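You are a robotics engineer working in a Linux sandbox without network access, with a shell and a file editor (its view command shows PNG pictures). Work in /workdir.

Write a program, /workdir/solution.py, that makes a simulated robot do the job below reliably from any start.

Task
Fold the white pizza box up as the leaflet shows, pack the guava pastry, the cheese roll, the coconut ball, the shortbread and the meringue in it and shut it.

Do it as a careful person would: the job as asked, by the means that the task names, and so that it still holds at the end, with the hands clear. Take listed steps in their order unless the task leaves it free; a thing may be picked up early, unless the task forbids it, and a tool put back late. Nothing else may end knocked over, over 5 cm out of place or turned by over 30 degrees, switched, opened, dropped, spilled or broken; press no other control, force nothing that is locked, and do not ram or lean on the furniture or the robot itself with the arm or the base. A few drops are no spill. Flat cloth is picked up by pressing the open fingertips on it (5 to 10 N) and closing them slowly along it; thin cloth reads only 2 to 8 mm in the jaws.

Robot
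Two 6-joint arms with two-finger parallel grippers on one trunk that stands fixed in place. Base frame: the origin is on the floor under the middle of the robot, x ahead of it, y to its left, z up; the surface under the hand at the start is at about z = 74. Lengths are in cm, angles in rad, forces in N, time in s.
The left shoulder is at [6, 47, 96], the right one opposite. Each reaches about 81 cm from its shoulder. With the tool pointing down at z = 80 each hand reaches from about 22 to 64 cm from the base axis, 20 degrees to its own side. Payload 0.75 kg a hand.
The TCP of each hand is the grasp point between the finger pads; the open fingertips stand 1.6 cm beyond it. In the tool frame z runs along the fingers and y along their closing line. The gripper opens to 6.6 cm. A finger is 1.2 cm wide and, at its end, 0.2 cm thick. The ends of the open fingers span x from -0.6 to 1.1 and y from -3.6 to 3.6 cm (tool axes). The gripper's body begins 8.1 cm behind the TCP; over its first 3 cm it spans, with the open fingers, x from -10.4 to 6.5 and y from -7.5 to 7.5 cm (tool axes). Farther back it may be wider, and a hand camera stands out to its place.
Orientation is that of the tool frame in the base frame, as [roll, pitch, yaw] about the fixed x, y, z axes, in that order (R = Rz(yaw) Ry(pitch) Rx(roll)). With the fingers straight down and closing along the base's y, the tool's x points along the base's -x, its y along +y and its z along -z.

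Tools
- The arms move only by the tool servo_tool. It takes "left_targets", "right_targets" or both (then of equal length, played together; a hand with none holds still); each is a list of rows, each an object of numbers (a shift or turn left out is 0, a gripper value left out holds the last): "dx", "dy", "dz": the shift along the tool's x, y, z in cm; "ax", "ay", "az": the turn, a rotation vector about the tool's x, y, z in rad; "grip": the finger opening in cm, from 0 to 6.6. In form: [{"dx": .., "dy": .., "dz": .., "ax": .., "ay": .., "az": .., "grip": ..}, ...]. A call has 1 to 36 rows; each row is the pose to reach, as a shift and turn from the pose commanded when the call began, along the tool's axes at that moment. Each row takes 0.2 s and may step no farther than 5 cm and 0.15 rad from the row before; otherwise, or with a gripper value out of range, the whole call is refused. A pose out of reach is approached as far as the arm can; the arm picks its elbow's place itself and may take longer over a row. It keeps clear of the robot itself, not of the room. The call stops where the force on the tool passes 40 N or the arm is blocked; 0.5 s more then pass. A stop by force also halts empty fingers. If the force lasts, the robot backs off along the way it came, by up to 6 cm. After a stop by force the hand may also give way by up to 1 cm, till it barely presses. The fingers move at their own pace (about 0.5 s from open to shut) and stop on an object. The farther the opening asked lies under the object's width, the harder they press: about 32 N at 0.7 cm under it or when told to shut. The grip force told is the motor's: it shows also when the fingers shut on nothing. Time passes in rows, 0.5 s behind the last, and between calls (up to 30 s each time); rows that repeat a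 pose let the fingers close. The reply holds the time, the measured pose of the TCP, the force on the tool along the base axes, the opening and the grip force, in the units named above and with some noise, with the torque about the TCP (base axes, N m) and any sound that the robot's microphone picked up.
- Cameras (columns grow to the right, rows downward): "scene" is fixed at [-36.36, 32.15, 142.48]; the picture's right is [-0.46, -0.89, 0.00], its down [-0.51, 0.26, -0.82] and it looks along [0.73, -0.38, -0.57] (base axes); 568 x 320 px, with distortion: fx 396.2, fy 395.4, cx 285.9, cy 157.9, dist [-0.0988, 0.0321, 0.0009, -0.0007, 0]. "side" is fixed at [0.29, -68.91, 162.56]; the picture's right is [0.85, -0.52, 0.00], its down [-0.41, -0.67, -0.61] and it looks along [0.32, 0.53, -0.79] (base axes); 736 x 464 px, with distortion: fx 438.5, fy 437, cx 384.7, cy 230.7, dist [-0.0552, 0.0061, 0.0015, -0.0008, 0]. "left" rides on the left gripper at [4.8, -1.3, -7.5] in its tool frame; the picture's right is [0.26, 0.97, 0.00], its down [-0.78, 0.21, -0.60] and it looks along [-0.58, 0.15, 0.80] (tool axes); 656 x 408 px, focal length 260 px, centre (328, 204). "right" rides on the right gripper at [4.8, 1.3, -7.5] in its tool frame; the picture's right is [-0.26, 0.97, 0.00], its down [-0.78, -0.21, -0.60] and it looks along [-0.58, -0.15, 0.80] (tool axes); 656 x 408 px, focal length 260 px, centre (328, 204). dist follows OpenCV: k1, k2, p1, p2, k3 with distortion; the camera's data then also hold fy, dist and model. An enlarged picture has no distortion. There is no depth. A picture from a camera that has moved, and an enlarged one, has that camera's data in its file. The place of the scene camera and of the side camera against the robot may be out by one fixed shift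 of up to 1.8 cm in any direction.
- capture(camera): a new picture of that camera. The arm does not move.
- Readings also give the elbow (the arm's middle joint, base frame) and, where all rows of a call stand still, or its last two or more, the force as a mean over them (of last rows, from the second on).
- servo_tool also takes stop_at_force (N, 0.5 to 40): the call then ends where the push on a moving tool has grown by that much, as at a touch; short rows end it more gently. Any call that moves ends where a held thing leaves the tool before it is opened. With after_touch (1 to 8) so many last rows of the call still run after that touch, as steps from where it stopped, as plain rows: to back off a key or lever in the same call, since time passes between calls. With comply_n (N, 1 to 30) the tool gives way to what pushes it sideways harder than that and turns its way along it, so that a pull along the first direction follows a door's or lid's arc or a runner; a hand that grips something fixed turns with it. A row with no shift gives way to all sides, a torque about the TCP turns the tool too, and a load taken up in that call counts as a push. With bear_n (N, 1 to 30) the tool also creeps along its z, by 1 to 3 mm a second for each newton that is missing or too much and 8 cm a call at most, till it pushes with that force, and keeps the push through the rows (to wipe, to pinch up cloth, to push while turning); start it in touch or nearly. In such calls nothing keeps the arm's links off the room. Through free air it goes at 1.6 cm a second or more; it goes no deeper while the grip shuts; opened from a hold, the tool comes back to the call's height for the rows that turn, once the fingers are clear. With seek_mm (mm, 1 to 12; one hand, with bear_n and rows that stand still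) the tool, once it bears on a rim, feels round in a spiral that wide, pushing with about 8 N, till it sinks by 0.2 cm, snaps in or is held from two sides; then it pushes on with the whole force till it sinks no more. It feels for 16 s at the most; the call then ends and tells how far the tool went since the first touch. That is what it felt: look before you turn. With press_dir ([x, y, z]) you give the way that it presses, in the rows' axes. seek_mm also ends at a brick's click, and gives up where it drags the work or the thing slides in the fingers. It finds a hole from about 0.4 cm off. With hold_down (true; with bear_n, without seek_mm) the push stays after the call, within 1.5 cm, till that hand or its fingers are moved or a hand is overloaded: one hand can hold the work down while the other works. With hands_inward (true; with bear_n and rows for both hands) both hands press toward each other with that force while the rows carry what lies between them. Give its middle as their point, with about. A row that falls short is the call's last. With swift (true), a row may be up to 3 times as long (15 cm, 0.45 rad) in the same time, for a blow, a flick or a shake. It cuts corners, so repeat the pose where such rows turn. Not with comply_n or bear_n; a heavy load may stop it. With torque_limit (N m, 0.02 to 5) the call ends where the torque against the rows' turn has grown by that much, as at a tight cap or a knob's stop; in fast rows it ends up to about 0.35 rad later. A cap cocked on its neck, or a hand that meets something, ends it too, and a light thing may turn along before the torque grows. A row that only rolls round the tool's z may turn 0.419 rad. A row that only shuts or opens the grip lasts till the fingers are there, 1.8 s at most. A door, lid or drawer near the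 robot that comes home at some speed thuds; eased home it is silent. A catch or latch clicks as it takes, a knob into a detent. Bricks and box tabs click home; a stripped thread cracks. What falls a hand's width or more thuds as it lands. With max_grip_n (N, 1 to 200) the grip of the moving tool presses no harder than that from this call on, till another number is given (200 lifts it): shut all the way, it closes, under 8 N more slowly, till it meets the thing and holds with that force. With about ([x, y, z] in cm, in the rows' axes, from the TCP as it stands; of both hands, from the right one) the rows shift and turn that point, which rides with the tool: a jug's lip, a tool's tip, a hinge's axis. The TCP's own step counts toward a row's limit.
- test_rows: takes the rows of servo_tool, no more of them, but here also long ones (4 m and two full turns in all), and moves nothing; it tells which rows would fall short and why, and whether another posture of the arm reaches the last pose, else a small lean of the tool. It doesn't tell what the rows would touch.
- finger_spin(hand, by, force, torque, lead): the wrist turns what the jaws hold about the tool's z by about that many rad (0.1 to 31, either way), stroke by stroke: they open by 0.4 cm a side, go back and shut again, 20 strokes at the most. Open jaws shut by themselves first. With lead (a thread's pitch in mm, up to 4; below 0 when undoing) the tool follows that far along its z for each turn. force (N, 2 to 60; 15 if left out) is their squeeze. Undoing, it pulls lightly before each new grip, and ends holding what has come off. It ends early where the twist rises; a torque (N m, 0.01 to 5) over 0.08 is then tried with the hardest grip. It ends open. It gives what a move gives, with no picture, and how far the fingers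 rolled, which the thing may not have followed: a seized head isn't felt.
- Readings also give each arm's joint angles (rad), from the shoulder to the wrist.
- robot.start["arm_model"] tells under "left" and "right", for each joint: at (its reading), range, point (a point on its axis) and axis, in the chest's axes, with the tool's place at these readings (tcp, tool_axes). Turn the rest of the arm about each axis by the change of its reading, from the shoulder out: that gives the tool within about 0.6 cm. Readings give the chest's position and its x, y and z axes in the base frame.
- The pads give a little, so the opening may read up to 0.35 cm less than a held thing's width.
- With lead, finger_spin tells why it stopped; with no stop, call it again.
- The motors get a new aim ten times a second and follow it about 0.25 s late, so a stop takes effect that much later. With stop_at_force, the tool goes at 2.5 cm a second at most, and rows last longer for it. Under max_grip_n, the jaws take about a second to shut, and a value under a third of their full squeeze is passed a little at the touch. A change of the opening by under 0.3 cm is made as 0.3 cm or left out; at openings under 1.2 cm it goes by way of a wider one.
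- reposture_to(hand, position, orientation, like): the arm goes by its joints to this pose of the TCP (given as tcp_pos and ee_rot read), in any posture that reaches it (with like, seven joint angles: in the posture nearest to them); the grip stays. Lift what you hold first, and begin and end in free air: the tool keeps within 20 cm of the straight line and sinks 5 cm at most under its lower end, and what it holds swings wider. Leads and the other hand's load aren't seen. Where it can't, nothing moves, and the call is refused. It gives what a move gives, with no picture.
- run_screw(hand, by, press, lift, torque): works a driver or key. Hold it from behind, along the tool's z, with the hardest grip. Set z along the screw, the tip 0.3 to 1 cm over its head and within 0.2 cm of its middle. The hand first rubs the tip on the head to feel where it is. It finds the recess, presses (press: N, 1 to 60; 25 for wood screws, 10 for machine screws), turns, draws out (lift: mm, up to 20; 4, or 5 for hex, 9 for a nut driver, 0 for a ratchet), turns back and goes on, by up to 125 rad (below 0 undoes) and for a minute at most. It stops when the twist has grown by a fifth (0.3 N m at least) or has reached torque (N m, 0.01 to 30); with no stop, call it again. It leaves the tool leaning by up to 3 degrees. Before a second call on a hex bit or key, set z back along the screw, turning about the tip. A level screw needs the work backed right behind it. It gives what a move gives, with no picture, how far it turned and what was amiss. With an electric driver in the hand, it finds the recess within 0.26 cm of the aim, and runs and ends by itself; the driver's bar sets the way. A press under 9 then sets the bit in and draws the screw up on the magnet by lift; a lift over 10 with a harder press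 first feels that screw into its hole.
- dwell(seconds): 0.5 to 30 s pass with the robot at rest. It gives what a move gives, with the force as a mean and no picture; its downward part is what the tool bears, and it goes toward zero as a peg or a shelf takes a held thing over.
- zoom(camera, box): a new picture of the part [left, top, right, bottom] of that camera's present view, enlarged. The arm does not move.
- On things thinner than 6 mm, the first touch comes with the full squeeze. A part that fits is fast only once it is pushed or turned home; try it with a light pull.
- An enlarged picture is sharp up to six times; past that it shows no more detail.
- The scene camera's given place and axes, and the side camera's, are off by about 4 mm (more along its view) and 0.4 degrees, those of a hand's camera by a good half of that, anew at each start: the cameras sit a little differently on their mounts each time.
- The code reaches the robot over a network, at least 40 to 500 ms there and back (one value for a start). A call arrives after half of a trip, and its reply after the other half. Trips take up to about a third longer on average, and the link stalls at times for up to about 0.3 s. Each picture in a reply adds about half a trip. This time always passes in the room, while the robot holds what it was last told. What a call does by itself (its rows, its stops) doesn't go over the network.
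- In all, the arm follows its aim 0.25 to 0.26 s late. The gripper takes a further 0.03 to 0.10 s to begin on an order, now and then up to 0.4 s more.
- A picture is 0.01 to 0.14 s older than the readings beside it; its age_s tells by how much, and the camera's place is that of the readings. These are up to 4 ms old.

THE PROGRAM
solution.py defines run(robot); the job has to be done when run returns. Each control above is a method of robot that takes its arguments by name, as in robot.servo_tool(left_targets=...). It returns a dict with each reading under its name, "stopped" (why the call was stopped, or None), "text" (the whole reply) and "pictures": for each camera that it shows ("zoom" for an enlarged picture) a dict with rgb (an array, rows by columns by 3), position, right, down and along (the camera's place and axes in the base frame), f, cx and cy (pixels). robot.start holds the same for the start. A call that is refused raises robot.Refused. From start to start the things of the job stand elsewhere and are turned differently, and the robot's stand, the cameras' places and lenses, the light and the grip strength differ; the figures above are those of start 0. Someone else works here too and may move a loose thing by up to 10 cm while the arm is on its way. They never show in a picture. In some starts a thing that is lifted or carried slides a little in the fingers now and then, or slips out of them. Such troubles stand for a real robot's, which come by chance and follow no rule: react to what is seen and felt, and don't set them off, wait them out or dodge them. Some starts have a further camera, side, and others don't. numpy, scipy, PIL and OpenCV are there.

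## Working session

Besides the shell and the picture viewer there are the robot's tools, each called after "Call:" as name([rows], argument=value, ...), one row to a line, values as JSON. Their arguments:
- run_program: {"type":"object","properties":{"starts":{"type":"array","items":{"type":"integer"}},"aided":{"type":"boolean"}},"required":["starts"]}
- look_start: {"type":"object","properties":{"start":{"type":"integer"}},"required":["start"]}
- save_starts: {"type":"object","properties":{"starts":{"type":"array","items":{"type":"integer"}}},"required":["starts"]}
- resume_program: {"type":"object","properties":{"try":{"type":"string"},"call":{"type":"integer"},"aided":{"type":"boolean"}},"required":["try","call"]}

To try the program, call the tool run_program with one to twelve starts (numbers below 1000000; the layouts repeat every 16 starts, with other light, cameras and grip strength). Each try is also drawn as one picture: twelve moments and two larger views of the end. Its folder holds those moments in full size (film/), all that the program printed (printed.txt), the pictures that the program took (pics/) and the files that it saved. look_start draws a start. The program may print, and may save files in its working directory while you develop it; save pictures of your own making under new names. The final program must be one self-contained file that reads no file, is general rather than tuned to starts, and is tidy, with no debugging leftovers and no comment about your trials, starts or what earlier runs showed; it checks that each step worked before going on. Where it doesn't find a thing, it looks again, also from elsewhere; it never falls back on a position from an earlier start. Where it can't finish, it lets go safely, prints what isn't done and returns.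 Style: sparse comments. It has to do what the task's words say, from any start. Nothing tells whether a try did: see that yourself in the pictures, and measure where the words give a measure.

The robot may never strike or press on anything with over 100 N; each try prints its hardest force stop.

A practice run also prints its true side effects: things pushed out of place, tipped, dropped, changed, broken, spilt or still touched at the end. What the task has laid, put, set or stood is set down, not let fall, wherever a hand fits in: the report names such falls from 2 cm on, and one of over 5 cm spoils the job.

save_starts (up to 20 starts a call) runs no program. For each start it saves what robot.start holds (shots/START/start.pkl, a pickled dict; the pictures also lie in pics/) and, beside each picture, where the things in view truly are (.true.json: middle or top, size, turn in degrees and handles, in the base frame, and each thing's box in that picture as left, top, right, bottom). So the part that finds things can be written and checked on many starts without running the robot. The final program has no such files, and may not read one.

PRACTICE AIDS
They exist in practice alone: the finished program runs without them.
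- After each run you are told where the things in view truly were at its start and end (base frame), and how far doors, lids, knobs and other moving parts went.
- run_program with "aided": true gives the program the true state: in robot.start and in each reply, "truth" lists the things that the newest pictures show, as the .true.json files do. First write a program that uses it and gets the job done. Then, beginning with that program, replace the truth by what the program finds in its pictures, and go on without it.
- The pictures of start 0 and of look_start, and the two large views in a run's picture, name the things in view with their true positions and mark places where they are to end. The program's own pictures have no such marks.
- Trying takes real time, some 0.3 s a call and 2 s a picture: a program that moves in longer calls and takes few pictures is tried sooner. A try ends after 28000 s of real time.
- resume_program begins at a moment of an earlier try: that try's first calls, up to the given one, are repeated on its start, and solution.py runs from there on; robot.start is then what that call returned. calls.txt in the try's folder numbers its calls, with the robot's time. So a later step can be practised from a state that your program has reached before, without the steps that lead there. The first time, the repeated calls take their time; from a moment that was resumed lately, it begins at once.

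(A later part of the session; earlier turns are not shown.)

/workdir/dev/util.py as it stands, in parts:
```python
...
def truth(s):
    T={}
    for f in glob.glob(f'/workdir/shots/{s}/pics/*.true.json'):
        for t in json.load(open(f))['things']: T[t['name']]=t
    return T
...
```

```bash
cd /workdir && cat dev/rig.py dev/dbg.py; cat solution.py
```

```text
from arm import *
import time

FOLDS = [n for n in PANELS if n != 'base']
CAL = {'right': slice(0, 15), 'left': slice(15, 30)}
CAM = {'scene': slice(30, 36), 'side': slice(36, 42)}
BOX, FOLD = slice(42, 45), slice(45, 45 + len(FOLDS))


def sample(img, uv):
    uv = uv.astype(np.float32)
    return cv2.remap(img, uv[..., 0], uv[..., 1], cv2.INTER_LINEAR, borderMode=cv2.BORDER_REPLICATE)


def finger_edges(opening):
    rows = []
    a, b = np.array([0.8, opening / 2 + 0.015, 1.6]), np.array([-0.21, opening / 2 + 0.015, 1.6])
    for s in (1, -1):
        for p, d, u in ((a, b - a, np.linspace(0.25, 0.75, 6)),
                        (b, [-1.747, 0.471, -5], np.linspace(0.08, 0.85, 14)),
                        (a + [0, 0.15, 0], [0.989, 2.234, -5], np.linspace(0.08, 0.6, 12))):
            rows.append(np.c_[p + np.outer(u, d), np.tile(d, (len(u), 1))] * [1, s, 1, 1, s, 1])
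    return np.vstack(rows)


def finger_mask(view, mount, opening):
    mask = np.zeros((view.h, view.w), np.uint8)
    for s in (1, -1):
        pts = [(x, s * (opening / 2 + y), z) for z, xs, ys in
               ((1.6, (-0.21, 0.8), (0, 0.2)), (-3.0, (-1.85, 1.75), (0.4, 2.3)),
                (-5.0, (-2.7, 2.5), (0.6, 3.1)), (-7.5, (-2.7, 2.0), (0.6, 3.1)))
               for x in xs for y in ys]
        uv = np.clip(view.project(mount, pts), -3000, 3000)
        cv2.fillConvexPoly(mask, cv2.convexHull(uv.astype(np.int32)), 1)
    return cv2.dilate(mask, np.ones((7, 7), np.uint8))


class Edges:
    """Edge strengths of a picture along given normals."""

    def __init__(self, view, mask=None):
        rgb = cv2.GaussianBlur(view.rgb.astype(np.float32), (0, 0), 0.7)
        white = rgb.min(2)
        top = np.percentile(white, 98)
        self.view = view
        self.white = (white / top).astype(np.float32)
        self.hidden = (np.zeros_like(white) if mask is None else mask).astype(np.float32)
        dark = (rgb.max(2) < 0.3 * top).astype(np.uint8)
        dark = cv2.morphologyEx(dark, cv2.MORPH_OPEN, np.ones((7, 7), np.uint8))
        self.hidden = np.maximum(self.hidden, cv2.dilate(dark, np.ones((3, 3), np.uint8)))

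    def profile(self, uv, n, kind, reach):
        s = np.arange(-reach - 2, reach + 2.01, 0.5)
        pts = uv[:, None] + s[None, :, None] * n[:, None]
        w = sample(self.white, pts)
        inner, outer = w[:, 2:-6], w[:, 6:-2]
        g = (inner - outer) / np.maximum(np.maximum(inner, outer), 0.4)
        g = np.where(kind[:, None] == 0, g, abs(g) * 2)
        seen = (sample(self.hidden, pts[:, 4:-4]) < 0.1) & self.view.inside(pts[:, 4:-4])
        return s[4:-4], np.where(seen & (w[:, :-8] > 0.3), np.minimum(g, 0.35) + 0.05 * g, 0), seen

    def match(self, uv, n, kind, reach):
        s, g, seen = self.profile(uv, n, kind, reach)
        k = np.clip((g * np.exp(-0.5 * (s / reach) ** 2)).argmax(1), 1, len(s) - 2)
        r = np.arange(len(k))
        wide = sample(self.white, uv[:, None] + (s[k][:, None] + np.arange(-2.5, 2.6, 0.5))[..., None] * n[:, None])
        slope = wide[:, :-1] - wide[:, 1:]
        slope = np.maximum(slope * np.sign(slope[:, 3:7].sum(1))[:, None], 0) ** 2 + 1e-9
        off = s[k] + slope @ np.arange(-2.25, 2.3, 0.5) / slope.sum(1)
        return off, g[r, k] > 0.08, seen[:, len(s) // 2]


class Rig:
    def __init__(self, robot):
        self.robot = robot
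        self.arms = {s: Arm(s, robot.start) for s in CAL}
        self.x = np.zeros(FOLD.stop)
        arm = [0.02, 0.01, 0.01, 0.06, 0.06, 0.06] + [0.2] * 3 + [0.004] * 3
        self.P = np.diag(np.square(arm + [0.01, 0.01, 0.3] + arm + [1.0, 1.0, 0.3]
                                   + ([1.5] * 3 + [0.008] * 3) * 2 + [1.5, 1.5, 0.05] + [0.1] * len(FOLDS)))
        self.reply = robot.start

    def box(self, x=None):
        bx, by, turn = (self.x if x is None else x)[BOX]
        return frame(rv([0, 0, turn]), [bx, by, TABLE])

    @property
    def folds(self):
        return dict(zip(FOLDS, self.x[FOLD]))

    def expect(self, name, angle, spread):
        i = FOLD.start + FOLDS.index(name)
        self.x[i] = angle
        self.P[i, :] = self.P[:, i] = 0
        self.P[i, i] = spread ** 2

    def loosen(self, shift, turn):
        self.P[BOX, BOX] += np.diag([shift, shift, turn]) ** 2

    def store(self, x, P):
        self.x, self.P = x, (P + P.T) / 2
        for s, arm in self.arms.items():
            arm.cal = x[CAL[s]]

    def eye(self, camera, view, x):
        if camera in CAL:
            return inv(self.box(x)) @ self.arms[camera].camera(x[CAL[camera]])
        return inv(self.box(x)) @ nudge(view.pose, x[CAM[camera]])

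    def picture(self, camera):
        return View(self.robot.capture(camera=camera)['pictures'][camera])

    def fit_mount(self, side, view):
        arm, part = self.arms[side], slice(CAL[side].start + 6, CAL[side].start + 12)
        E = finger_edges(arm.opening)
        value = cv2.GaussianBlur(view.rgb.astype(np.float32).max(2), (0, 0), 0.6)
        d, prior = self.x[part].copy(), np.linalg.inv(self.P[part, part])
        for reach in (16, 8, 4, 3):
            def pixels(d, pts=E[:, :3]):
                return view.project(nudge(MOUNT[side], d), pts)
            uv = pixels(d)
            t = pixels(d, E[:, :3] + 0.01 * E[:, 3:]) - uv
            n = np.c_[t[:, 1], -t[:, 0]] / np.linalg.norm(t, axis=1)[:, None]
            core = np.repeat(pixels(d, [[0, s * (arm.opening / 2 + 0.5), -1] for s in (1, -1)]), len(E) // 2, 0)
            n *= np.sign(((uv - core) * n).sum(1))[:, None]
            s = np.arange(-reach - 1, reach + 1.01, 0.25)
            p = sample(value, uv[:, None] + s[None, :, None] * n[:, None])
            g = np.where(p[:, :-8] < 110, p[:, 8:] - p[:, :-8], 0)
            ok = (g.max(1) > 30) & view.inside(uv)
            target = uv + s[4:-4][g.argmax(1)][:, None] * n
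            for _ in range(3):
                e = ((pixels(d) - target) * n).sum(1)
                J = np.stack([((pixels(d + h) - pixels(d)) * n).sum(1) / 1e-4 for h in 1e-4 * np.eye(6)], 1)
                scale = max(0.6, reach / 5)
                w = ok / (scale ** 2 + e ** 2) * 0.3
                H = J.T @ (J * w[:, None]) + prior
                d = d - np.linalg.solve(H, J.T @ (w * e) + prior @ (d - self.x[part]))
        if (ok & (abs(e) < 1)).sum() < 30:
            return False
        self.x[part] = d
        self.P[part, part] = np.linalg.inv(H) + np.diag([0.03] * 3 + [0.0] * 3) ** 2
        self.store(self.x, self.P)
        return True

    def fit(self, camera, view, reaches=(24, 16, 10, 6, 4, 3)):
        """Fit the box to one picture; gives the new state, its covariance and the match."""
        mask = None
        if camera in CAL:
            arm = self.arms[camera]
            mask = finger_mask(view, nudge(MOUNT[camera], arm.cal[6:12]), arm.opening)
        edges = Edges(view, mask)
        pose0, folds0 = self.eye(camera, view, self.x), self.x[FOLD]
        m = 6 + len(FOLDS)
        G = np.zeros((m, len(self.x)))
        G[6:, FOLD] = np.eye(len(FOLDS))
        for i in np.r_[CAL.get(camera) or CAM[camera], BOX]:
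            x = self.x.copy()
            x[i] += 1e-5
            G[:6, i] = gap(pose0, self.eye(camera, view, x)) / 1e-5
        S = G @ self.P @ G.T + np.diag([0.04] * 3 + [0.0015] * 3 + [0.3] * len(FOLDS)) ** 2
        prior, y = np.linalg.inv(S), np.zeros(m)
        free = list(range(6)) + [i for i in range(6, m) if S[i, i] > 0.5]

        def unpack(y):
            return nudge(pose0, y[:6]), dict(zip(FOLDS, folds0 + y[6:]))

        for reach in reaches:
            index, local, uv, n, kind = visible_edges(view, *unpack(y))
            if len(index) < 10:
                return None
            off, found, seen = edges.match(uv, n, kind, reach)
            target = uv + off[:, None] * n

            def misfit(y):
                pose, folds = unpack(y)
                return ((view.project(pose, place_samples(panel_frames(folds), index, local)) - target) * n).sum(1)

            e = misfit(y)
            J = np.zeros((len(e), m))
            for i in free:
                J[:, i] = (misfit(y + 1e-4 * np.eye(m)[i]) - e) / 1e-4
            scale, step = max(0.7, reach / 4), np.zeros(m)
            for _ in range(5):
                w = found * np.where(kind == 0, 0.3, 0.15) / (1 + ((e + J @ step) / scale) ** 2) ** 2 / scale ** 2
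                H = J.T @ (J * w[:, None]) + prior
                step = -np.linalg.solve(H, J.T @ (w * e) + prior @ y)
            y, e = y + step, e + J @ step
        gain = self.P @ G.T @ prior
        good = found & (abs(e) < 1.5)
        outline = seen & (kind == 0)
        return dict(x=self.x + gain @ y, P=self.P - gain @ (S - np.linalg.inv(H)) @ gain.T,
                    count=int(good.sum()), share=(good & outline).sum() / max(1, outline.sum()),
                    surprise=float(y @ prior @ y), pose=unpack(y)[0], folds=unpack(y)[1])

    def look(self, camera, view=None):
        view = view or self.picture(camera)
        f = self.fit(camera, view)
        self.seen = (view, f)
        if f and f['count'] > 30 and f['share'] > 0.6:
            self.store(f['x'], f['P'])
            return True
        return False

    def plan(self, arm, path, speed=2.5, spin=0.11):
        """Joint angles and openings, row by row, through (pose, opening) pairs."""
        rows, q, last, grip = [], arm.aim, arm.pose(arm.aim), arm.grip
        for T, opening in path:
            d = gap(last, T)
            n = max(1, int(np.ceil(max(np.linalg.norm(d[:3]) / speed, np.linalg.norm(d[3:]) / spin) - 0.01)))
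            opening = grip if opening is None else opening
            for u in np.arange(1, n + 1) / n:
                q, miss = arm.solve(nudge(last, d * u), q)
                if miss > 0.1 or not arm.allows(q):
                    raise OutOfReach(f'{arm.side} hand: {T[:3, 3].round(1)} {q.round(2)} {miss:.2f}')
                rows.append((q, grip + (opening - grip) * u))
            last, grip = T, opening
        return rows

    def send(self, plans, **options):
        """Play joint rows, leading each joint by its friction band."""
        total = max(len(p) for p in plans.values())
        for first in range(0, total, 34):
            targets, last = {}, {}
            for side, rows in plans.items():
                arm, out = self.arms[side], []
                previous = arm.sent
                for k in range(first, min(first + 34, total)):
                    q, grip = rows[min(k, len(rows) - 1)]
                    arm.way = np.clip(arm.way + (q - arm.aim) / np.radians(0.15), -1, 1)
                    T = arm.chain(q + arm.bias + arm.band * arm.way)[0]
                    arm.aim, arm.grip = q, grip
                    d = gap(np.eye(4), inv(arm.sent) @ T)
                    out.append(dict(zip(('dx', 'dy', 'dz', 'ax', 'ay', 'az', 'grip'),
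                                        map(float, [*d, np.clip(grip, 0, 6.6)]))))
                targets[side + '_targets'], last[side] = out + out[-1:], T
            self.reply = self.robot.servo_tool(**targets, **options)
            self.trace = getattr(self, 'trace', [])
            for side, arm in self.arms.items():
                arm.read(self.reply)
                arm.sent = last.get(side, arm.sent)
                if side in last: self.trace.append((side, arm.aim + arm.bias + arm.band * arm.way, arm.q, arm.way.copy(), arm.aim, arm.force))
            if self.reply['stopped'] or 'out of reach' in self.reply['text']:
                for side in plans:
                    arm = self.arms[side]
                    arm.aim, arm.sent, arm.way = arm.q.copy(), arm.chain(arm.q)[0], np.zeros(6)
                print('stopped', self.reply['stopped'], [l for l in self.reply['text'].split('\n') if 'reach' in l])
                return False
        return True

    def move(self, side, path, speed=2.5, spin=0.11, **options):
        return self.send({side: self.plan(self.arms[side], path, speed, spin)}, **options)

    def travel(self, side, T, opening=None, speed=3.5):
        """Go through free air on a straight line, the wrist turning within its range."""
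        arm = self.arms[side]
        goal = arm.posture(T)
        if goal is None:
            raise OutOfReach(f'{side} hand: {T[:3, 3].round(1)}')
        p0 = arm.pose(arm.aim)[:3, 3]
        n = int(abs(goal - arm.aim)[3:].max() / 0.5) + 1
        path = []
        for u in np.arange(1, n + 1) / n:
            R = arm.pose(arm.aim + u * (goal - arm.aim))[:3, :3]
            path.append((frame(R, p0 + u * (T[:3, 3] - p0)), opening))
        ok = self.move(side, path, speed, 0.125)
        self.learn(side)
        return ok

    def learn(self, side):
        """In free air, what is left between aim and reading is the servo's own error."""
        arm = self.arms[side]
        for j in range(6):
            h = np.array([1.0, arm.way[j]])
            P = arm.doubt[j] + np.diag(np.radians([0.08, 0.02]) ** 2)
            gain = P @ h / (h @ P @ h + np.radians(0.12) ** 2)
            arm.bias[j], arm.band[j] = [arm.bias[j], arm.band[j]] + gain * (arm.aim[j] - arm.q[j])
            arm.doubt[j] = P - np.outer(gain, h @ P)
        arm.band = np.clip(arm.band, 0.001, 0.02)

    def error(self, side):
        arm = self.arms[side]
        return gap(arm.pose(arm.aim), arm.pose())


class OutOfReach(Exception):
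    pass
from rig import *
import pickle
from PIL import Image
np.set_printoptions(precision=2,suppress=True,linewidth=200)
NAMES={'front wall':'front','wall top':'top','inner wall':'inner','back wall':'back','lid':'lid','lid flap':'flap','left side':'side+','right side':'side-','left front ear':'fear+','right front ear':'fear-','left back ear':'bear+','right back ear':'bear-','left lid wing':'wing+','right lid wing':'wing-'}
def tbox(truth):
    for t in truth:
        if t['name']=='white pizza box': return np.array([*t['centre'][:2],np.radians((t['yaw']%360)-180)]),t['centre'][2],t['tilt']
    return None
def tfolds(truth): return {NAMES[t['name'][16:]]:t['now'] for t in truth if 'now' in t and t['name'][16:] in NAMES}
def draw(view,pose,folds={},k=1):
    im=cv2.resize(view.rgb,None,fx=k,fy=k,interpolation=cv2.INTER_CUBIC)
    idx,loc,uv,n,kind=visible_edges(view,pose,folds)
    for p,c in zip(uv,kind): cv2.circle(im,(int((p[0]+.5)*k*8-4),int((p[1]+.5)*k*8-4)),6,[(255,0,0),(0,0,255),(255,0,255)][c],-1,cv2.LINE_AA,3)
    return im
LOG=None
def log(*a):
    global LOG
    LOG=LOG or open('log.txt','w')
    print(*a,file=LOG,flush=True)
def state(g,tag='',side='right'):
    tr=g.reply.get('truth',[]); b=tbox(tr); B=g.box(); a=g.arms[side]
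    log(f'{tag:10s} t={g.reply["clock"]:.0f} tip',apply(inv(B),a.pose()[:3,3]),'err',B[:3,:3].T@g.error(side)[:3],'F',B[:3,:3].T@a.force,'w',a.opening,g.reply[side+'_grip_force'],
        'box',b and (b[0][:2],round(np.degrees(b[0][2])),b[1],b[2]),{k:v for k,v in tfolds(tr).items() if abs(v)>0.5},[l for l in g.reply['text'].split('\n') if 'sound' in l or 'heard' in l or 'click' in l] or '')
def snap(g,cam,at,half=16,name=None):
    v=View(g.robot.start['pictures'][cam]) if not hasattr(g,'cams') else g.cams[cam]
    p=apply(g.box(),at); u=v.project(v.pose,p); r=v.K[0,0]*half/np.linalg.norm(p-v.pose[:3,3]); ry=r*v.h/v.w
    return g.robot.zoom(camera=cam,box=[int(max(0,u[0]-r)),int(max(0,u[1]-ry)),int(min(v.w,u[0]+r)),int(min(v.h,u[1]+ry))])
def hand(g,p,yaw=0,tilt=(0,0,0)):
    return g.box()@frame(rv(np.radians(tilt))@rv([0,0,np.radians(yaw)])@DOWN,p)
def calibrate(g,truth):
    g.x[BOX]=tbox(truth)[0]
    for k,(p,yaw,tilt) in enumerate((([0,-4,18],0,(0,0,0)),([-2,-12,12],90,(0,0,0)),([-6,0,8],90,(10,25,0)),([4,8,9],-90,(-15,-15,0)),([-4,-4,8],0,(0,0,0)))):
        g.travel('right',hand(g,p,yaw,tilt),6.6)
        v=g.picture('right')
        if k==0: log('mount',g.fit_mount('right',v),g.x[6:9])
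        ok=g.look('right',v); f=g.seen[1]
        log(ok,f['count'],round(f['share'],2),round(f['surprise'],1),'dq',np.degrees(g.x[:6]),g.x[6:9],g.x[14:15],g.x[BOX],'qerr',np.degrees(g.arms['right'].q-g.arms['right'].aim),g.arms['right'].way,g.error('right')[:3])

class Counted:
    def __init__(s,robot,n=0): s._r=robot; s.n=n; s.start=robot.start; s.Refused=robot.Refused
    def __getattr__(s,k):
        f=getattr(s._r,k)
        def call(**kw):
            s.n+=1
            return f(**kw)
        return call
def ckpt(g,name):
    d={k:v for k,v in g.__dict__.items() if k not in('robot','seen')}
    d.setdefault('cams',{c:View(p) for c,p in g.robot.start['pictures'].items() if c in CAM})
    pickle.dump((g.robot.n,d),open(f'ck_{name}.pkl','wb')); log('CKPT',name,'call',g.robot.n)
def restore(robot,run,name,cls=None):
    import glob
    n,d=pickle.load(open(glob.glob(f'/workdir/runs/{run}*/ck_{name}.pkl')[0],'rb'))
    cls=cls or Rig; g=cls.__new__(cls); g.__dict__.update(d); g.robot=Counted(robot,n); g.store(g.x,g.P); return g
def state(g,tag='',side='right'):
    tr=g.reply.get('truth',[]); b=tbox(tr); B=g.box(); a=g.arms[side]; T=inv(B)@a.pose()
    known={'clock','chest position','chest axes'}
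    extra=[l for l in g.reply['text'].split('\n') if not l.startswith(('left_','right_','clock','chest','right joints','left joints'))]
    log(f'{tag:9s} #{getattr(g.robot,"n",0)} tips',apply(T,[0,a.opening/2,0]),apply(T,[0,-a.opening/2,0]),'err',(B[:3,:3].T@g.error(side)[:3]).round(1),'F',(B[:3,:3].T@a.force).round(0),'w',a.opening,g.reply[side+'_grip_force'],
        'box',b and (*b[0][:2].tolist(),round(np.degrees(b[0][2])),b[1],b[2]),{k:round(v,1) for k,v in tfolds(tr).items() if abs(v)>0.25},extra or '')
def state(g,tag='',side='right'):
    tr=g.reply.get('truth',[]); b=tbox(tr); B=g.box(); a=g.arms[side]; T=inv(B)@a.pose()
    extra=[l[:70] for l in g.reply['text'].split('\n') if not l.startswith(('left_','right_','clock','chest','right joints','left joints','stops so far'))]
    log(f'{tag:9s} #{getattr(g.robot,"n",0)} t{g.reply["clock"]:.0f} tips',apply(T,[0.,a.opening/2,0]),apply(T,[0.,-a.opening/2,0]),'err',(B[:3,:3].T@g.error(side)[:3]).round(1),'F',(B[:3,:3].T@a.force).round(0),'w',a.opening,g.reply[side+'_grip_force'],
        'box',b and (*b[0][:2].tolist(),round(np.degrees(b[0][2])),b[1],b[2]),{k:round(v,1) for k,v in tfolds(tr).items() if abs(v)>0.25},extra or '')
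def pinch(g,c,u,a,w,back=0.5,z=0.28,grip=None,yaw=None,roll=0):
    """inner tip 'back' behind crease point c, outward direction u, tilt a"""
    u=np.array([*u,0.]); R=rv(np.cross(u,UP)*np.radians(a))
    p=np.array([*c,z])-back*u+R@u*w/2
    yaw=(0 if abs(u[1])>0.5 else 90) if yaw is None else yaw
    return g.box()@frame(R@rv(u*np.radians(roll))@rv([0,0,np.radians(yaw)])@DOWN,p),w if grip is None else grip
def sync(g):
    b=tbox(g.reply.get('truth',[]))
    if b: g.x[BOX][:2]=b[0][:2]+g.off if hasattr(g,'off') else b[0][:2]
    if b and abs(g.x[BOX][2]-b[0][2])>0.01: g.x[BOX][2]=b[0][2]
def fold(g,n): return tfolds(g.reply.get('truth',[])).get(n,np.nan)
_state=state
def state(g,tag='',side='right'):
    _state(g,tag,side); save(g)
def save(g):
    if not hasattr(g,'cams'): g.cams={c:View(p) for c,p in g.robot.start['pictures'].items() if c in CAM}
    for v in g.cams.values(): v.rgb=None
    d={k:v for k,v in g.__dict__.items() if k not in('robot','seen','trace','reply')}
    pickle.dump((g.robot.n,d),open(f'ck_{g.robot.n}.pkl','wb'))
_restore=restore
def restore(robot,run,name,cls=None):
    g=_restore(robot,run,name,cls); g.reply=robot.start; return g
def corner(L,th):
    t=np.radians(th); return np.array([L*np.cos(t)+0.14*np.sin(t),0.14+L*np.sin(t)-0.14*np.cos(t)])
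def stuck(L,d,th0,phi0,th):
    I=np.array([-d,0.28]); p=np.radians(phi0); s=(corner(L,th0)-I)@[-np.sin(p),np.cos(p)]
    v=corner(L,th)-I; phi=np.arctan2(v[1],v[0])-np.arcsin(s/np.linalg.norm(v))
    return np.degrees(phi),np.sqrt(v@v-s*s)-0.094*max(s,0)
SPOT={'side+':((11.15,0),(1,0),4.8),'side-':((-11.15,0),(-1,0),4.8),'wing+':((10.65,-25),(1,0),4.05),'wing-':((-10.65,-25),(-1,0),4.05),'flap':((0,-32.78),(0,-1),4.12),'inner':((0,15.14),(0,1),4.58)}
import sys; sys.path.insert(0,'/workdir/dev')
from dbg import *
def run(robot):
    g=restore(robot,'021','75'); t0=time.time(); arm=g.arms['right']; data=[]
    def rec(tag):
        state(g,tag); data.append((arm.aim+arm.bias+arm.band*arm.way,arm.q,arm.force,np.array(g.reply['right_ft_torque']),arm.chain(arm.q)[1],arm.way.copy()))
        pickle.dump(data,open('data.pkl','wb'))
    P=lambda *a,**k: pinch(g,(13.6,-9.32),(0,-1),*a,**k)
    g.move('right',[(frame(p=[0,0,3])@arm.pose(),None)]); rec('up')
    g.travel('right',*P(0,6.6,back=2.5,z=9)); rec('over'); g.loosen(.5,0.02); g.look('right')
    g.move('right',[P(0,6.6,back=2.5,z=1)]); rec('down'); g.move('right',[P(0,6.6,back=2.5,z=-1)],0.3); rec('press')
    g.move('right',[P(0,4,back=2.5,z=-1),P(25,3,back=2.5,z=-1)],0.3,0.06,max_grip_n=200); rec('fold')
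    g.robot.dwell(seconds=25); g.move('right',[P(25,3,back=2.5,z=-1)]); rec('held')
    g.move('right',[P(0,4,back=2.5,z=-1),P(0,6.6,back=2.5,z=-1)],0.3,0.06); rec('released')
    g.move('right',[P(0,6.6,back=2.5,z=1),P(0,6.6,back=3.8,z=1)]); rec('shift');  g.move('right',[P(0,6.6,back=3.8,z=-1)],0.3); rec('press')
    for a,w in((0,4.2),(30,4.2),(30,3),(30,2),(20,1.5),(20,1)):
        g.move('right',[P(a,w,back=3.8,z=-1)],0.3,0.08); rec(f'sweep{a},{w}')
    snap(g,'side',[13,-9,3])
    g.move('right',[P(30,3,back=3.8,z=-1),P(30,4.2,back=3.8,z=-1),P(0,6.6,back=3.8,z=0.5)],0.3,0.08); rec('released')
    g.move('right',[P(0,6.6,back=3.8,z=8)]); rec('up')
    log(time.time()-t0)
```

```bash
cd /workdir && ls runs/ && ls runs/024*/ | head -50 && cat runs/024*/log.txt | cut -c1-260; ls start0/pics; cat dev/lay.py dev/util.py
```

```text
002_start2
003_start6
004_start14
005_start11
005_start4
006_start1
007_start11
008_start11
009_start11
010_start11
011_start11
012_start11
013_start11
014_start11
015_start11
016_start11
017_start11
018_start11
019_start11
020_start11
021_start11
022_start11
023_start11
024_start11
calls.txt
ck_76.pkl
ck_77.pkl
ck_79.pkl
ck_80.pkl
ck_81.pkl
ck_83.pkl
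ck_84.pkl
ck_85.pkl
ck_86.pkl
ck_87.pkl
ck_88.pkl
ck_89.pkl
ck_90.pkl
ck_91.pkl
ck_92.pkl
ck_94.pkl
ck_95.pkl
data.pkl
film
film.png
log.txt
pics
printed.txt
solution.py
up        #76 t131 tips [ 10.86 -10.91  11.25] [ 17.45 -10.93  11.49] err [ 0.1 -0.2  0.1] F [-0.  0. -3.] w 6.59 0.1 box (43.2, -26.0, -8, 74.2, 0) {'bear+': 63.8} 
over      #77 t135 tips [13.84 -6.91  9.51] [ 13.82 -13.5    9.52] err [ 0.2 -0.1  0.5] F [-3. -2.  2.] w 6.59 0.0 box (43.2, -26.0, -8, 74.2, 0) {'bear+': 63.8} 
down      #79 t136 tips [13.8  -6.86  1.24] [ 13.76 -13.45   1.24] err [ 0.2 -0.   0.2] F [2. 1. 2.] w 6.59 0.1 box (43.2, -26.0, -8, 74.2, 0) {'bear+': 63.8} 
press     #80 t139 tips [13.9  -6.83  0.27] [ 13.85 -13.35   0.26] err [0.3 0.  1.3] F [-9. -4. 17.] w 6.52 0.0 box (43.3, -26.0, -8, 74.2, 0) {'bear+': 63.8} 
fold      #81 t142 tips [14.19 -6.94  0.31] [14.17 -9.64  1.6 ] err [ 0.6 -0.1  1.3] F [-8. -4. 14.] w 2.99 0.0 box (43.7, -26.1, -8, 74.2, 0) {'bear+': 104.6} 
held      #83 t168 tips [14.28 -6.91  0.33] [14.27 -9.56  1.62] err [ 0.7 -0.1  1.3] F [-4. -1. 13.] w 2.95 0.0 box (43.8, -26.1, -8, 74.1, 0) {'bear+': 105.1} 
released  #84 t172 tips [14.4  -6.33  0.28] [ 14.39 -12.92   0.19] err [0.8 0.5 1.2] F [5. 3. 3.] w 6.59 0.1 box (43.9, -25.7, -7, 74.1, 0) {'bear+': 63.9} 
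shift     #85 t173 tips [13.56 -5.52  0.97] [ 13.56 -12.11   0.98] err [-0.  0. -0.] F [-8. -4.  1.] w 6.59 0.0 box (43.8, -25.8, -7, 74.2, 0) {'bear+': 63.9} 
press     #86 t175 tips [13.96 -5.41  0.23] [ 13.96 -11.96   0.23] err [0.4 0.1 1.2] F [-11.  -5.  16.] w 6.55 0.0 box (44.1, -25.7, -7, 74.1, 0) {'bear+': 63.9} 
sweep0,4.2 #87 t177 tips [14.16 -5.57  0.25] [14.14 -9.67  0.23] err [0.6 0.  1.2] F [-11.  -6.  15.] w 4.1 0.0 box (44.3, -25.9, -8, 74.1, 0) {'bear+': 79.6} 
sweep30,4.2 #88 t179 tips [14.18 -5.56  0.33] [14.16 -9.03  2.38] err [0.6 0.  1.3] F [-11.  -5.  13.] w 4.03 0.1 box (44.3, -25.9, -8, 74.1, 0) {'bear+': 107.2} 
sweep30,3 #89 t180 tips [14.2  -5.78  0.33] [14.18 -8.25  1.81] err [ 0.6 -0.2  1.3] F [-13.  -7.  14.] w 2.88 0.1 box (44.3, -26.0, -8, 74.1, 0) {'bear+': 123.9} 
sweep30,2 #90 t181 tips [14.24 -5.88  0.36] [14.22 -7.48  1.32] err [ 0.6 -0.3  1.3] F [-12.  -7.  14.] w 1.87 0.1 box (44.3, -26.0, -8, 74.1, 0) {'bear+': 149.5} 
sweep20,1.5 #91 t182 tips [14.43 -5.81  0.8 ] [14.41 -7.49  1.43] err [ 0.8 -0.4  1.9] F [ 2.  4. 10.] w 1.8 11.8 box (44.6, -25.9, -8, 74.2, 0) {'bear+': 144.0} 
sweep20,1 #92 t184 tips [14.8  -6.12  1.14] [14.79 -7.4   1.62] err [ 1.2 -0.8  2.2] F [-11.  -6.  24.] w 1.37 13.8 box (45.0, -25.5, -9, 74.2, 0) {'bear+': 136.2} 
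released  #94 t187 tips [13.92 -5.76  0.52] [ 13.89 -12.35   0.55] err [ 0.3 -0.2  0. ] F [10.  4. -4.] w 6.59 0.0 box (44.6, -25.4, -9, 74.2, 0) {'bear+': 80.1} 
up        #95 t188 tips [13.57 -5.74  7.89] [ 13.59 -12.33   7.89] err [-0.  -0.2 -0.1] F [-1.  1. -4.] w 6.59 0.0 box (44.6, -25.4, -9, 74.2, 0) {'bear+': 80.1} 
119.42862963676453
000_left.json
000_left.png
000_right.json
000_right.png
000_scene.json
000_scene.png
000_side.json
000_side.png
from util import *
import sys
from model import PANELS
im=np.full((4*300,4*400,3),255,np.uint8)
for s in range(16):
    T=truth(s); b=T['white pizza box']; sh=T.get('baking sheet'); lf=T.get('leaflet')
    print(s,'box',b['centre'][:2],round(b['yaw']%360-180),'sheet',sh and (sh['centre'][:2],sh['yaw']),'leaf',lf and (lf['centre'],lf['yaw'],lf['size']),[n for n in T if not n.startswith('white') and n not in('baking sheet','leaflet','guava pastry','cheese roll','coconut ball','shortbread','meringue')])
    o=np.array([s%4*400+190,s//4*300+270])
    px=lambda P:(o+np.c_[-np.array(P)[:,1],-np.array(P)[:,0]]*2.4).astype(np.int32)
    def poly(c,yaw,pts,col):
        a=np.radians(yaw); R=np.array([[np.cos(a),-np.sin(a)],[np.sin(a),np.cos(a)]])
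        cv2.polylines(im,[px(np.array(pts)@R.T+c[:2])],True,col,1,cv2.LINE_AA)
    rect=lambda t:np.array([[1,1],[1,-1],[-1,-1],[-1,1]])*np.array(t['size'][:2])/2
    for n,v in PANELS.items(): poly(b['centre'],b['yaw']-180,v[3],(0,0,0))
    for n,t in T.items():
        if not n.startswith('white') and 'centre' in t and 'size' in t: poly(t['centre'],t['yaw'],rect(t),(200,0,0) if n!='leaflet' else (0,0,200))
    for sy in(47,-47):
        cv2.circle(im,tuple(px([[6,sy]])[0].tolist()),3,(0,150,0),-1); cv2.ellipse(im,tuple(px([[6,sy]])[0].tolist()),(int(58*2.4),)*2,0,180,360,(0,150,0),1)
    cv2.putText(im,str(s),(int(o[0]-180),int(o[1]-240)),0,0.7,(0,0,0),2)
Image.fromarray(im).save('/workdir/v.png')
import json,glob,pickle
import numpy as np, cv2
from PIL import Image
def project(pic,P):
    d=np.asarray(P,float)-np.asarray(pic['position'])
    z=d@np.asarray(pic['along']); z=np.where(z>1e-3,z,1e-3)
    x=d@np.asarray(pic['right'])/z; y=d@np.asarray(pic['down'])/z
    if pic.get('dist') is not None:
        k1,k2,p1,p2,k3=pic['dist']; r=np.minimum(x*x+y*y,2.5); g=1+k1*r+k2*r*r+k3*r**3
        x,y=x*g+2*p1*x*y+p2*(r+2*x*x), y*g+p1*(r+2*y*y)+2*p2*x*y
    return np.stack([pic['cx']+pic['f']*x,pic['cy']+pic.get('fy',pic['f'])*y],-1)
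def truth(s):
    T={}
    for f in glob.glob(f'/workdir/shots/{s}/pics/*.true.json'):
        for t in json.load(open(f))['things']: T[t['name']]=t
    return T
def start(s): return pickle.load(open(f'/workdir/shots/{s}/start.pkl','rb'))
def loadpic(base):
    p=json.load(open(base+'.json')); p={k:(np.array(v) if isinstance(v,list) else v) for k,v in p.items()}
    p['rgb']=np.array(Image.open(base+'.png').convert('RGB')); return p
def boxpose(T):
    b=T['white pizza box']; 
    return np.array(b['centre'][:2]),np.radians(b['yaw']-180)
def rectify(pic,c,th,xr,yr,res,z=74.3,off=-0.5):
    # picture: columns = -Y (box), rows = -X (box)
    X,Y=np.meshgrid(np.arange(xr[1],xr[0],-res),np.arange(yr[1],yr[0],-res),indexing='ij')
    P=np.stack([c[0]+X*np.cos(th)-Y*np.sin(th),c[1]+X*np.sin(th)+Y*np.cos(th),X*0+z],-1)
    uv=(project(pic,P)+off).astype(np.float32)
    return cv2.remap(pic['rgb'],uv[...,0],uv[...,1],cv2.INTER_CUBIC)
```

View /workdir/start0/pics/000_side.png

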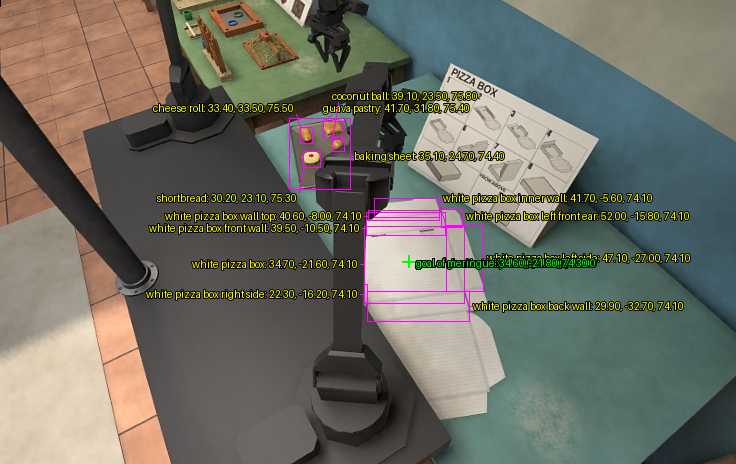

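View /workdir/start0/pics/000_scene.png

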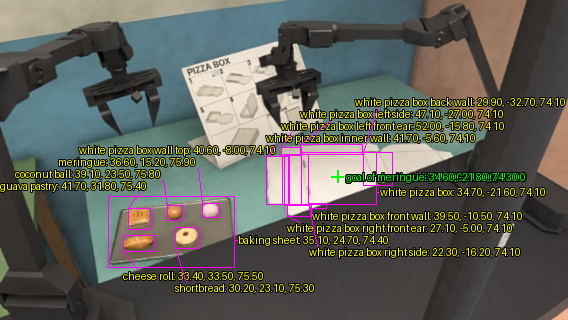

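```bash
cd /workdir/dev && python lay.py; python -c "
import json;print(json.dumps(json.load(open('/workdir/shots/11/pics/000_scene.true.json')),indent=0)[:200])
from util import *
T=truth(0)
for k,v in T.items(): print(v)
" | cut -c1-420
```

```text
0 box [34.7, -21.6] -23 sheet ([35.1, 24.7], 163.0) leaf None []
1 box [35.5, -13.8] -11 sheet None leaf None []
2 box [33.9, -20.3] 7 sheet ([43.2, 12.2], 67.0) leaf None []
3 box [34.3, -25.3] 14 sheet ([45.4, 16.7], -44.0) leaf None []
4 box [43.6, -21.5] -24 sheet ([39.9, 14.8], -170.0) leaf None []
5 box [37.7, -28.2] 10 sheet ([39.8, 11.9], -169.0) leaf None []
6 box [39.6, -26.8] 2 sheet None leaf None []
7 box [36.3, -27.1] -14 sheet ([50.4, 10.8], -134.0) leaf None []
8 box [43.4, -13.2] 2 sheet None leaf None []
9 box [30.7, -36.4] 10 sheet ([46.0, 11.9], -96.0) leaf None []
10 box [42.1, -28.5] -12 sheet None leaf None ['cage roof']
11 box [42.0, -26.5] -12 sheet ([46.7, 10.9], -113.0) leaf None []
12 box [36.8, -26.3] -25 sheet None leaf None ['cage roof']
13 box [28.2, -24.5] 8 sheet ([37.4, 15.1], 105.0) leaf ([62.2, -31.3, 87.3], -84.0, [42.0, 19.3, 26.5]) []
14 box [37.0, -30.1] 11 sheet ([51.4, 2.7], 68.0) leaf None []
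15 box [44.9, -23.0] -7 sheet ([53.8, 20.0], -59.0) leaf None []
{
"time_s": 0.0,
"things": [
{
"name": "white pizza box",
"centre": [
42.0,
-26.5,
74.1
],
"size": [
22.3,
19.3,
0.3
],
"yaw": 168.0,
"tilt": 0,
"foot_top_z": [
74.0,
74.3
],
"box": [
238,
152,
298,
1
{'name': 'white pizza box', 'centre': [34.7, -21.6, 74.1], 'size': [22.3, 19.3, 0.3], 'yaw': 157.0, 'tilt': 0, 'foot_top_z': [74.0, 74.3]}
{'name': 'guava pastry', 'centre': [41.7, 31.8, 75.4], 'size': [4.8, 4.8, 2.1], 'yaw': 167.0, 'tilt': 0, 'foot_top_z': [74.4, 76.5], 'box': [354, 43, 415, 107]}
{'name': 'white pizza box inside', 'top': [34.6, -21.8, 74.3], 'size': [19.6, 15.6], 'yaw': 157.0}
{'name': 'cheese roll', 'centre': [33.4, 33.5, 75.5], 'size': [2.9, 6.7, 2.2], 'yaw': 167.0, 'tilt': 0, 'foot_top_z': [74.4, 76.6], 'box': [415, 0, 467, 23]}
{'name': 'coconut ball', 'centre': [39.1, 23.5, 75.8], 'size': [3.8, 3.8, 2.9], 'yaw': 162.0, 'tilt': 0, 'foot_top_z': [74.4, 77.3], 'box': [302, 1, 338, 45]}
{'name': 'shortbread', 'centre': [30.2, 23.1, 75.3], 'size': [5.2, 5.2, 1.8], 'yaw': 162.0, 'tilt': 0, 'foot_top_z': [74.4, 76.2]}
{'name': 'meringue', 'centre': [36.6, 15.2, 75.9], 'size': [4.2, 4.2, 3.0], 'yaw': 164.0, 'tilt': 0, 'foot_top_z': [74.4, 77.4]}
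{'name': 'white pizza box wall top', 'centre': [40.6, -8.0, 74.1], 'moves': 'turns', 'axis': [0.92, -0.4, 0.0], 'pivot': [40.5, -8.4, 74.1], 'now': -0.0, 'shut_open': [90.0, 0.0], 'box': [0, 0, 7, 27]}
{'name': 'white pizza box front wall', 'centre': [39.5, -10.5, 74.1], 'moves': 'turns', 'axis': [0.92, -0.4, 0.0], 'pivot': [38.5, -12.8, 74.1], 'now': -0.0, 'shut_open': [90.0, 0.0]}
{'name': 'white pizza box inner wall', 'centre': [41.7, -5.6, 74.1], 'handles': [[42.3, -4.1, 74.1]], 'moves': 'turns', 'axis': [0.92, -0.4, 0.0], 'pivot': [40.7, -7.7, 74.1], 'now': 0.0, 'shut_open': [90.0, 0.0], 'box': [6, 0, 61, 54]}
{'name': 'white pizza box right front ear', 'centre': [27.1, -5.0, 74.1], 'handles': [[28.4, -3.1, 74.1]], 'moves': 'turns', 'axis': [0.92, -0.4, 0.0], 'pivot': [25.9, -7.7, 74.1], 'now': -0.0, 'shut_open': [90.0, 0.0]}
{'name': 'baking sheet', 'centre': [35.1, 24.7, 74.4], 'size': [18.0, 28.0, 0.9], 'yaw': 163.0, 'tilt': 0, 'foot_top_z': [74.0, 74.9], 'box': [212, 0, 507, 130]}
{'name': 'white pizza box right side', 'centre': [22.3, -16.2, 74.1], 'moves': 'turns', 'axis': [0.4, 0.92, 0.0], 'pivot': [24.5, -17.2, 74.1], 'now': 0.0, 'shut_open': [90.0, 0.0]}
{'name': 'white pizza box left front ear', 'centre': [52.0, -15.8, 74.1], 'handles': [[52.0, -13.3, 74.1]], 'moves': 'turns', 'axis': [0.92, -0.4, 0.0], 'pivot': [50.9, -18.5, 74.1], 'now': -0.0, 'shut_open': [90.0, 0.0], 'box': [0, 27, 9, 56]}
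{'name': 'white pizza box left side', 'centre': [47.1, -27.0, 74.1], 'moves': 'turns', 'axis': [-0.4, -0.92, 0.0], 'pivot': [44.9, -26.1, 74.1], 'now': 0.0, 'shut_open': [90.0, 0.0]}
{'name': 'white pizza box back wall', 'centre': [29.9, -32.7, 74.1], 'moves': 'turns', 'axis': [-0.92, 0.4, 0.0], 'pivot': [30.9, -30.5, 74.1], 'now': -0.0, 'shut_open': [90.0, 0.0]}
```

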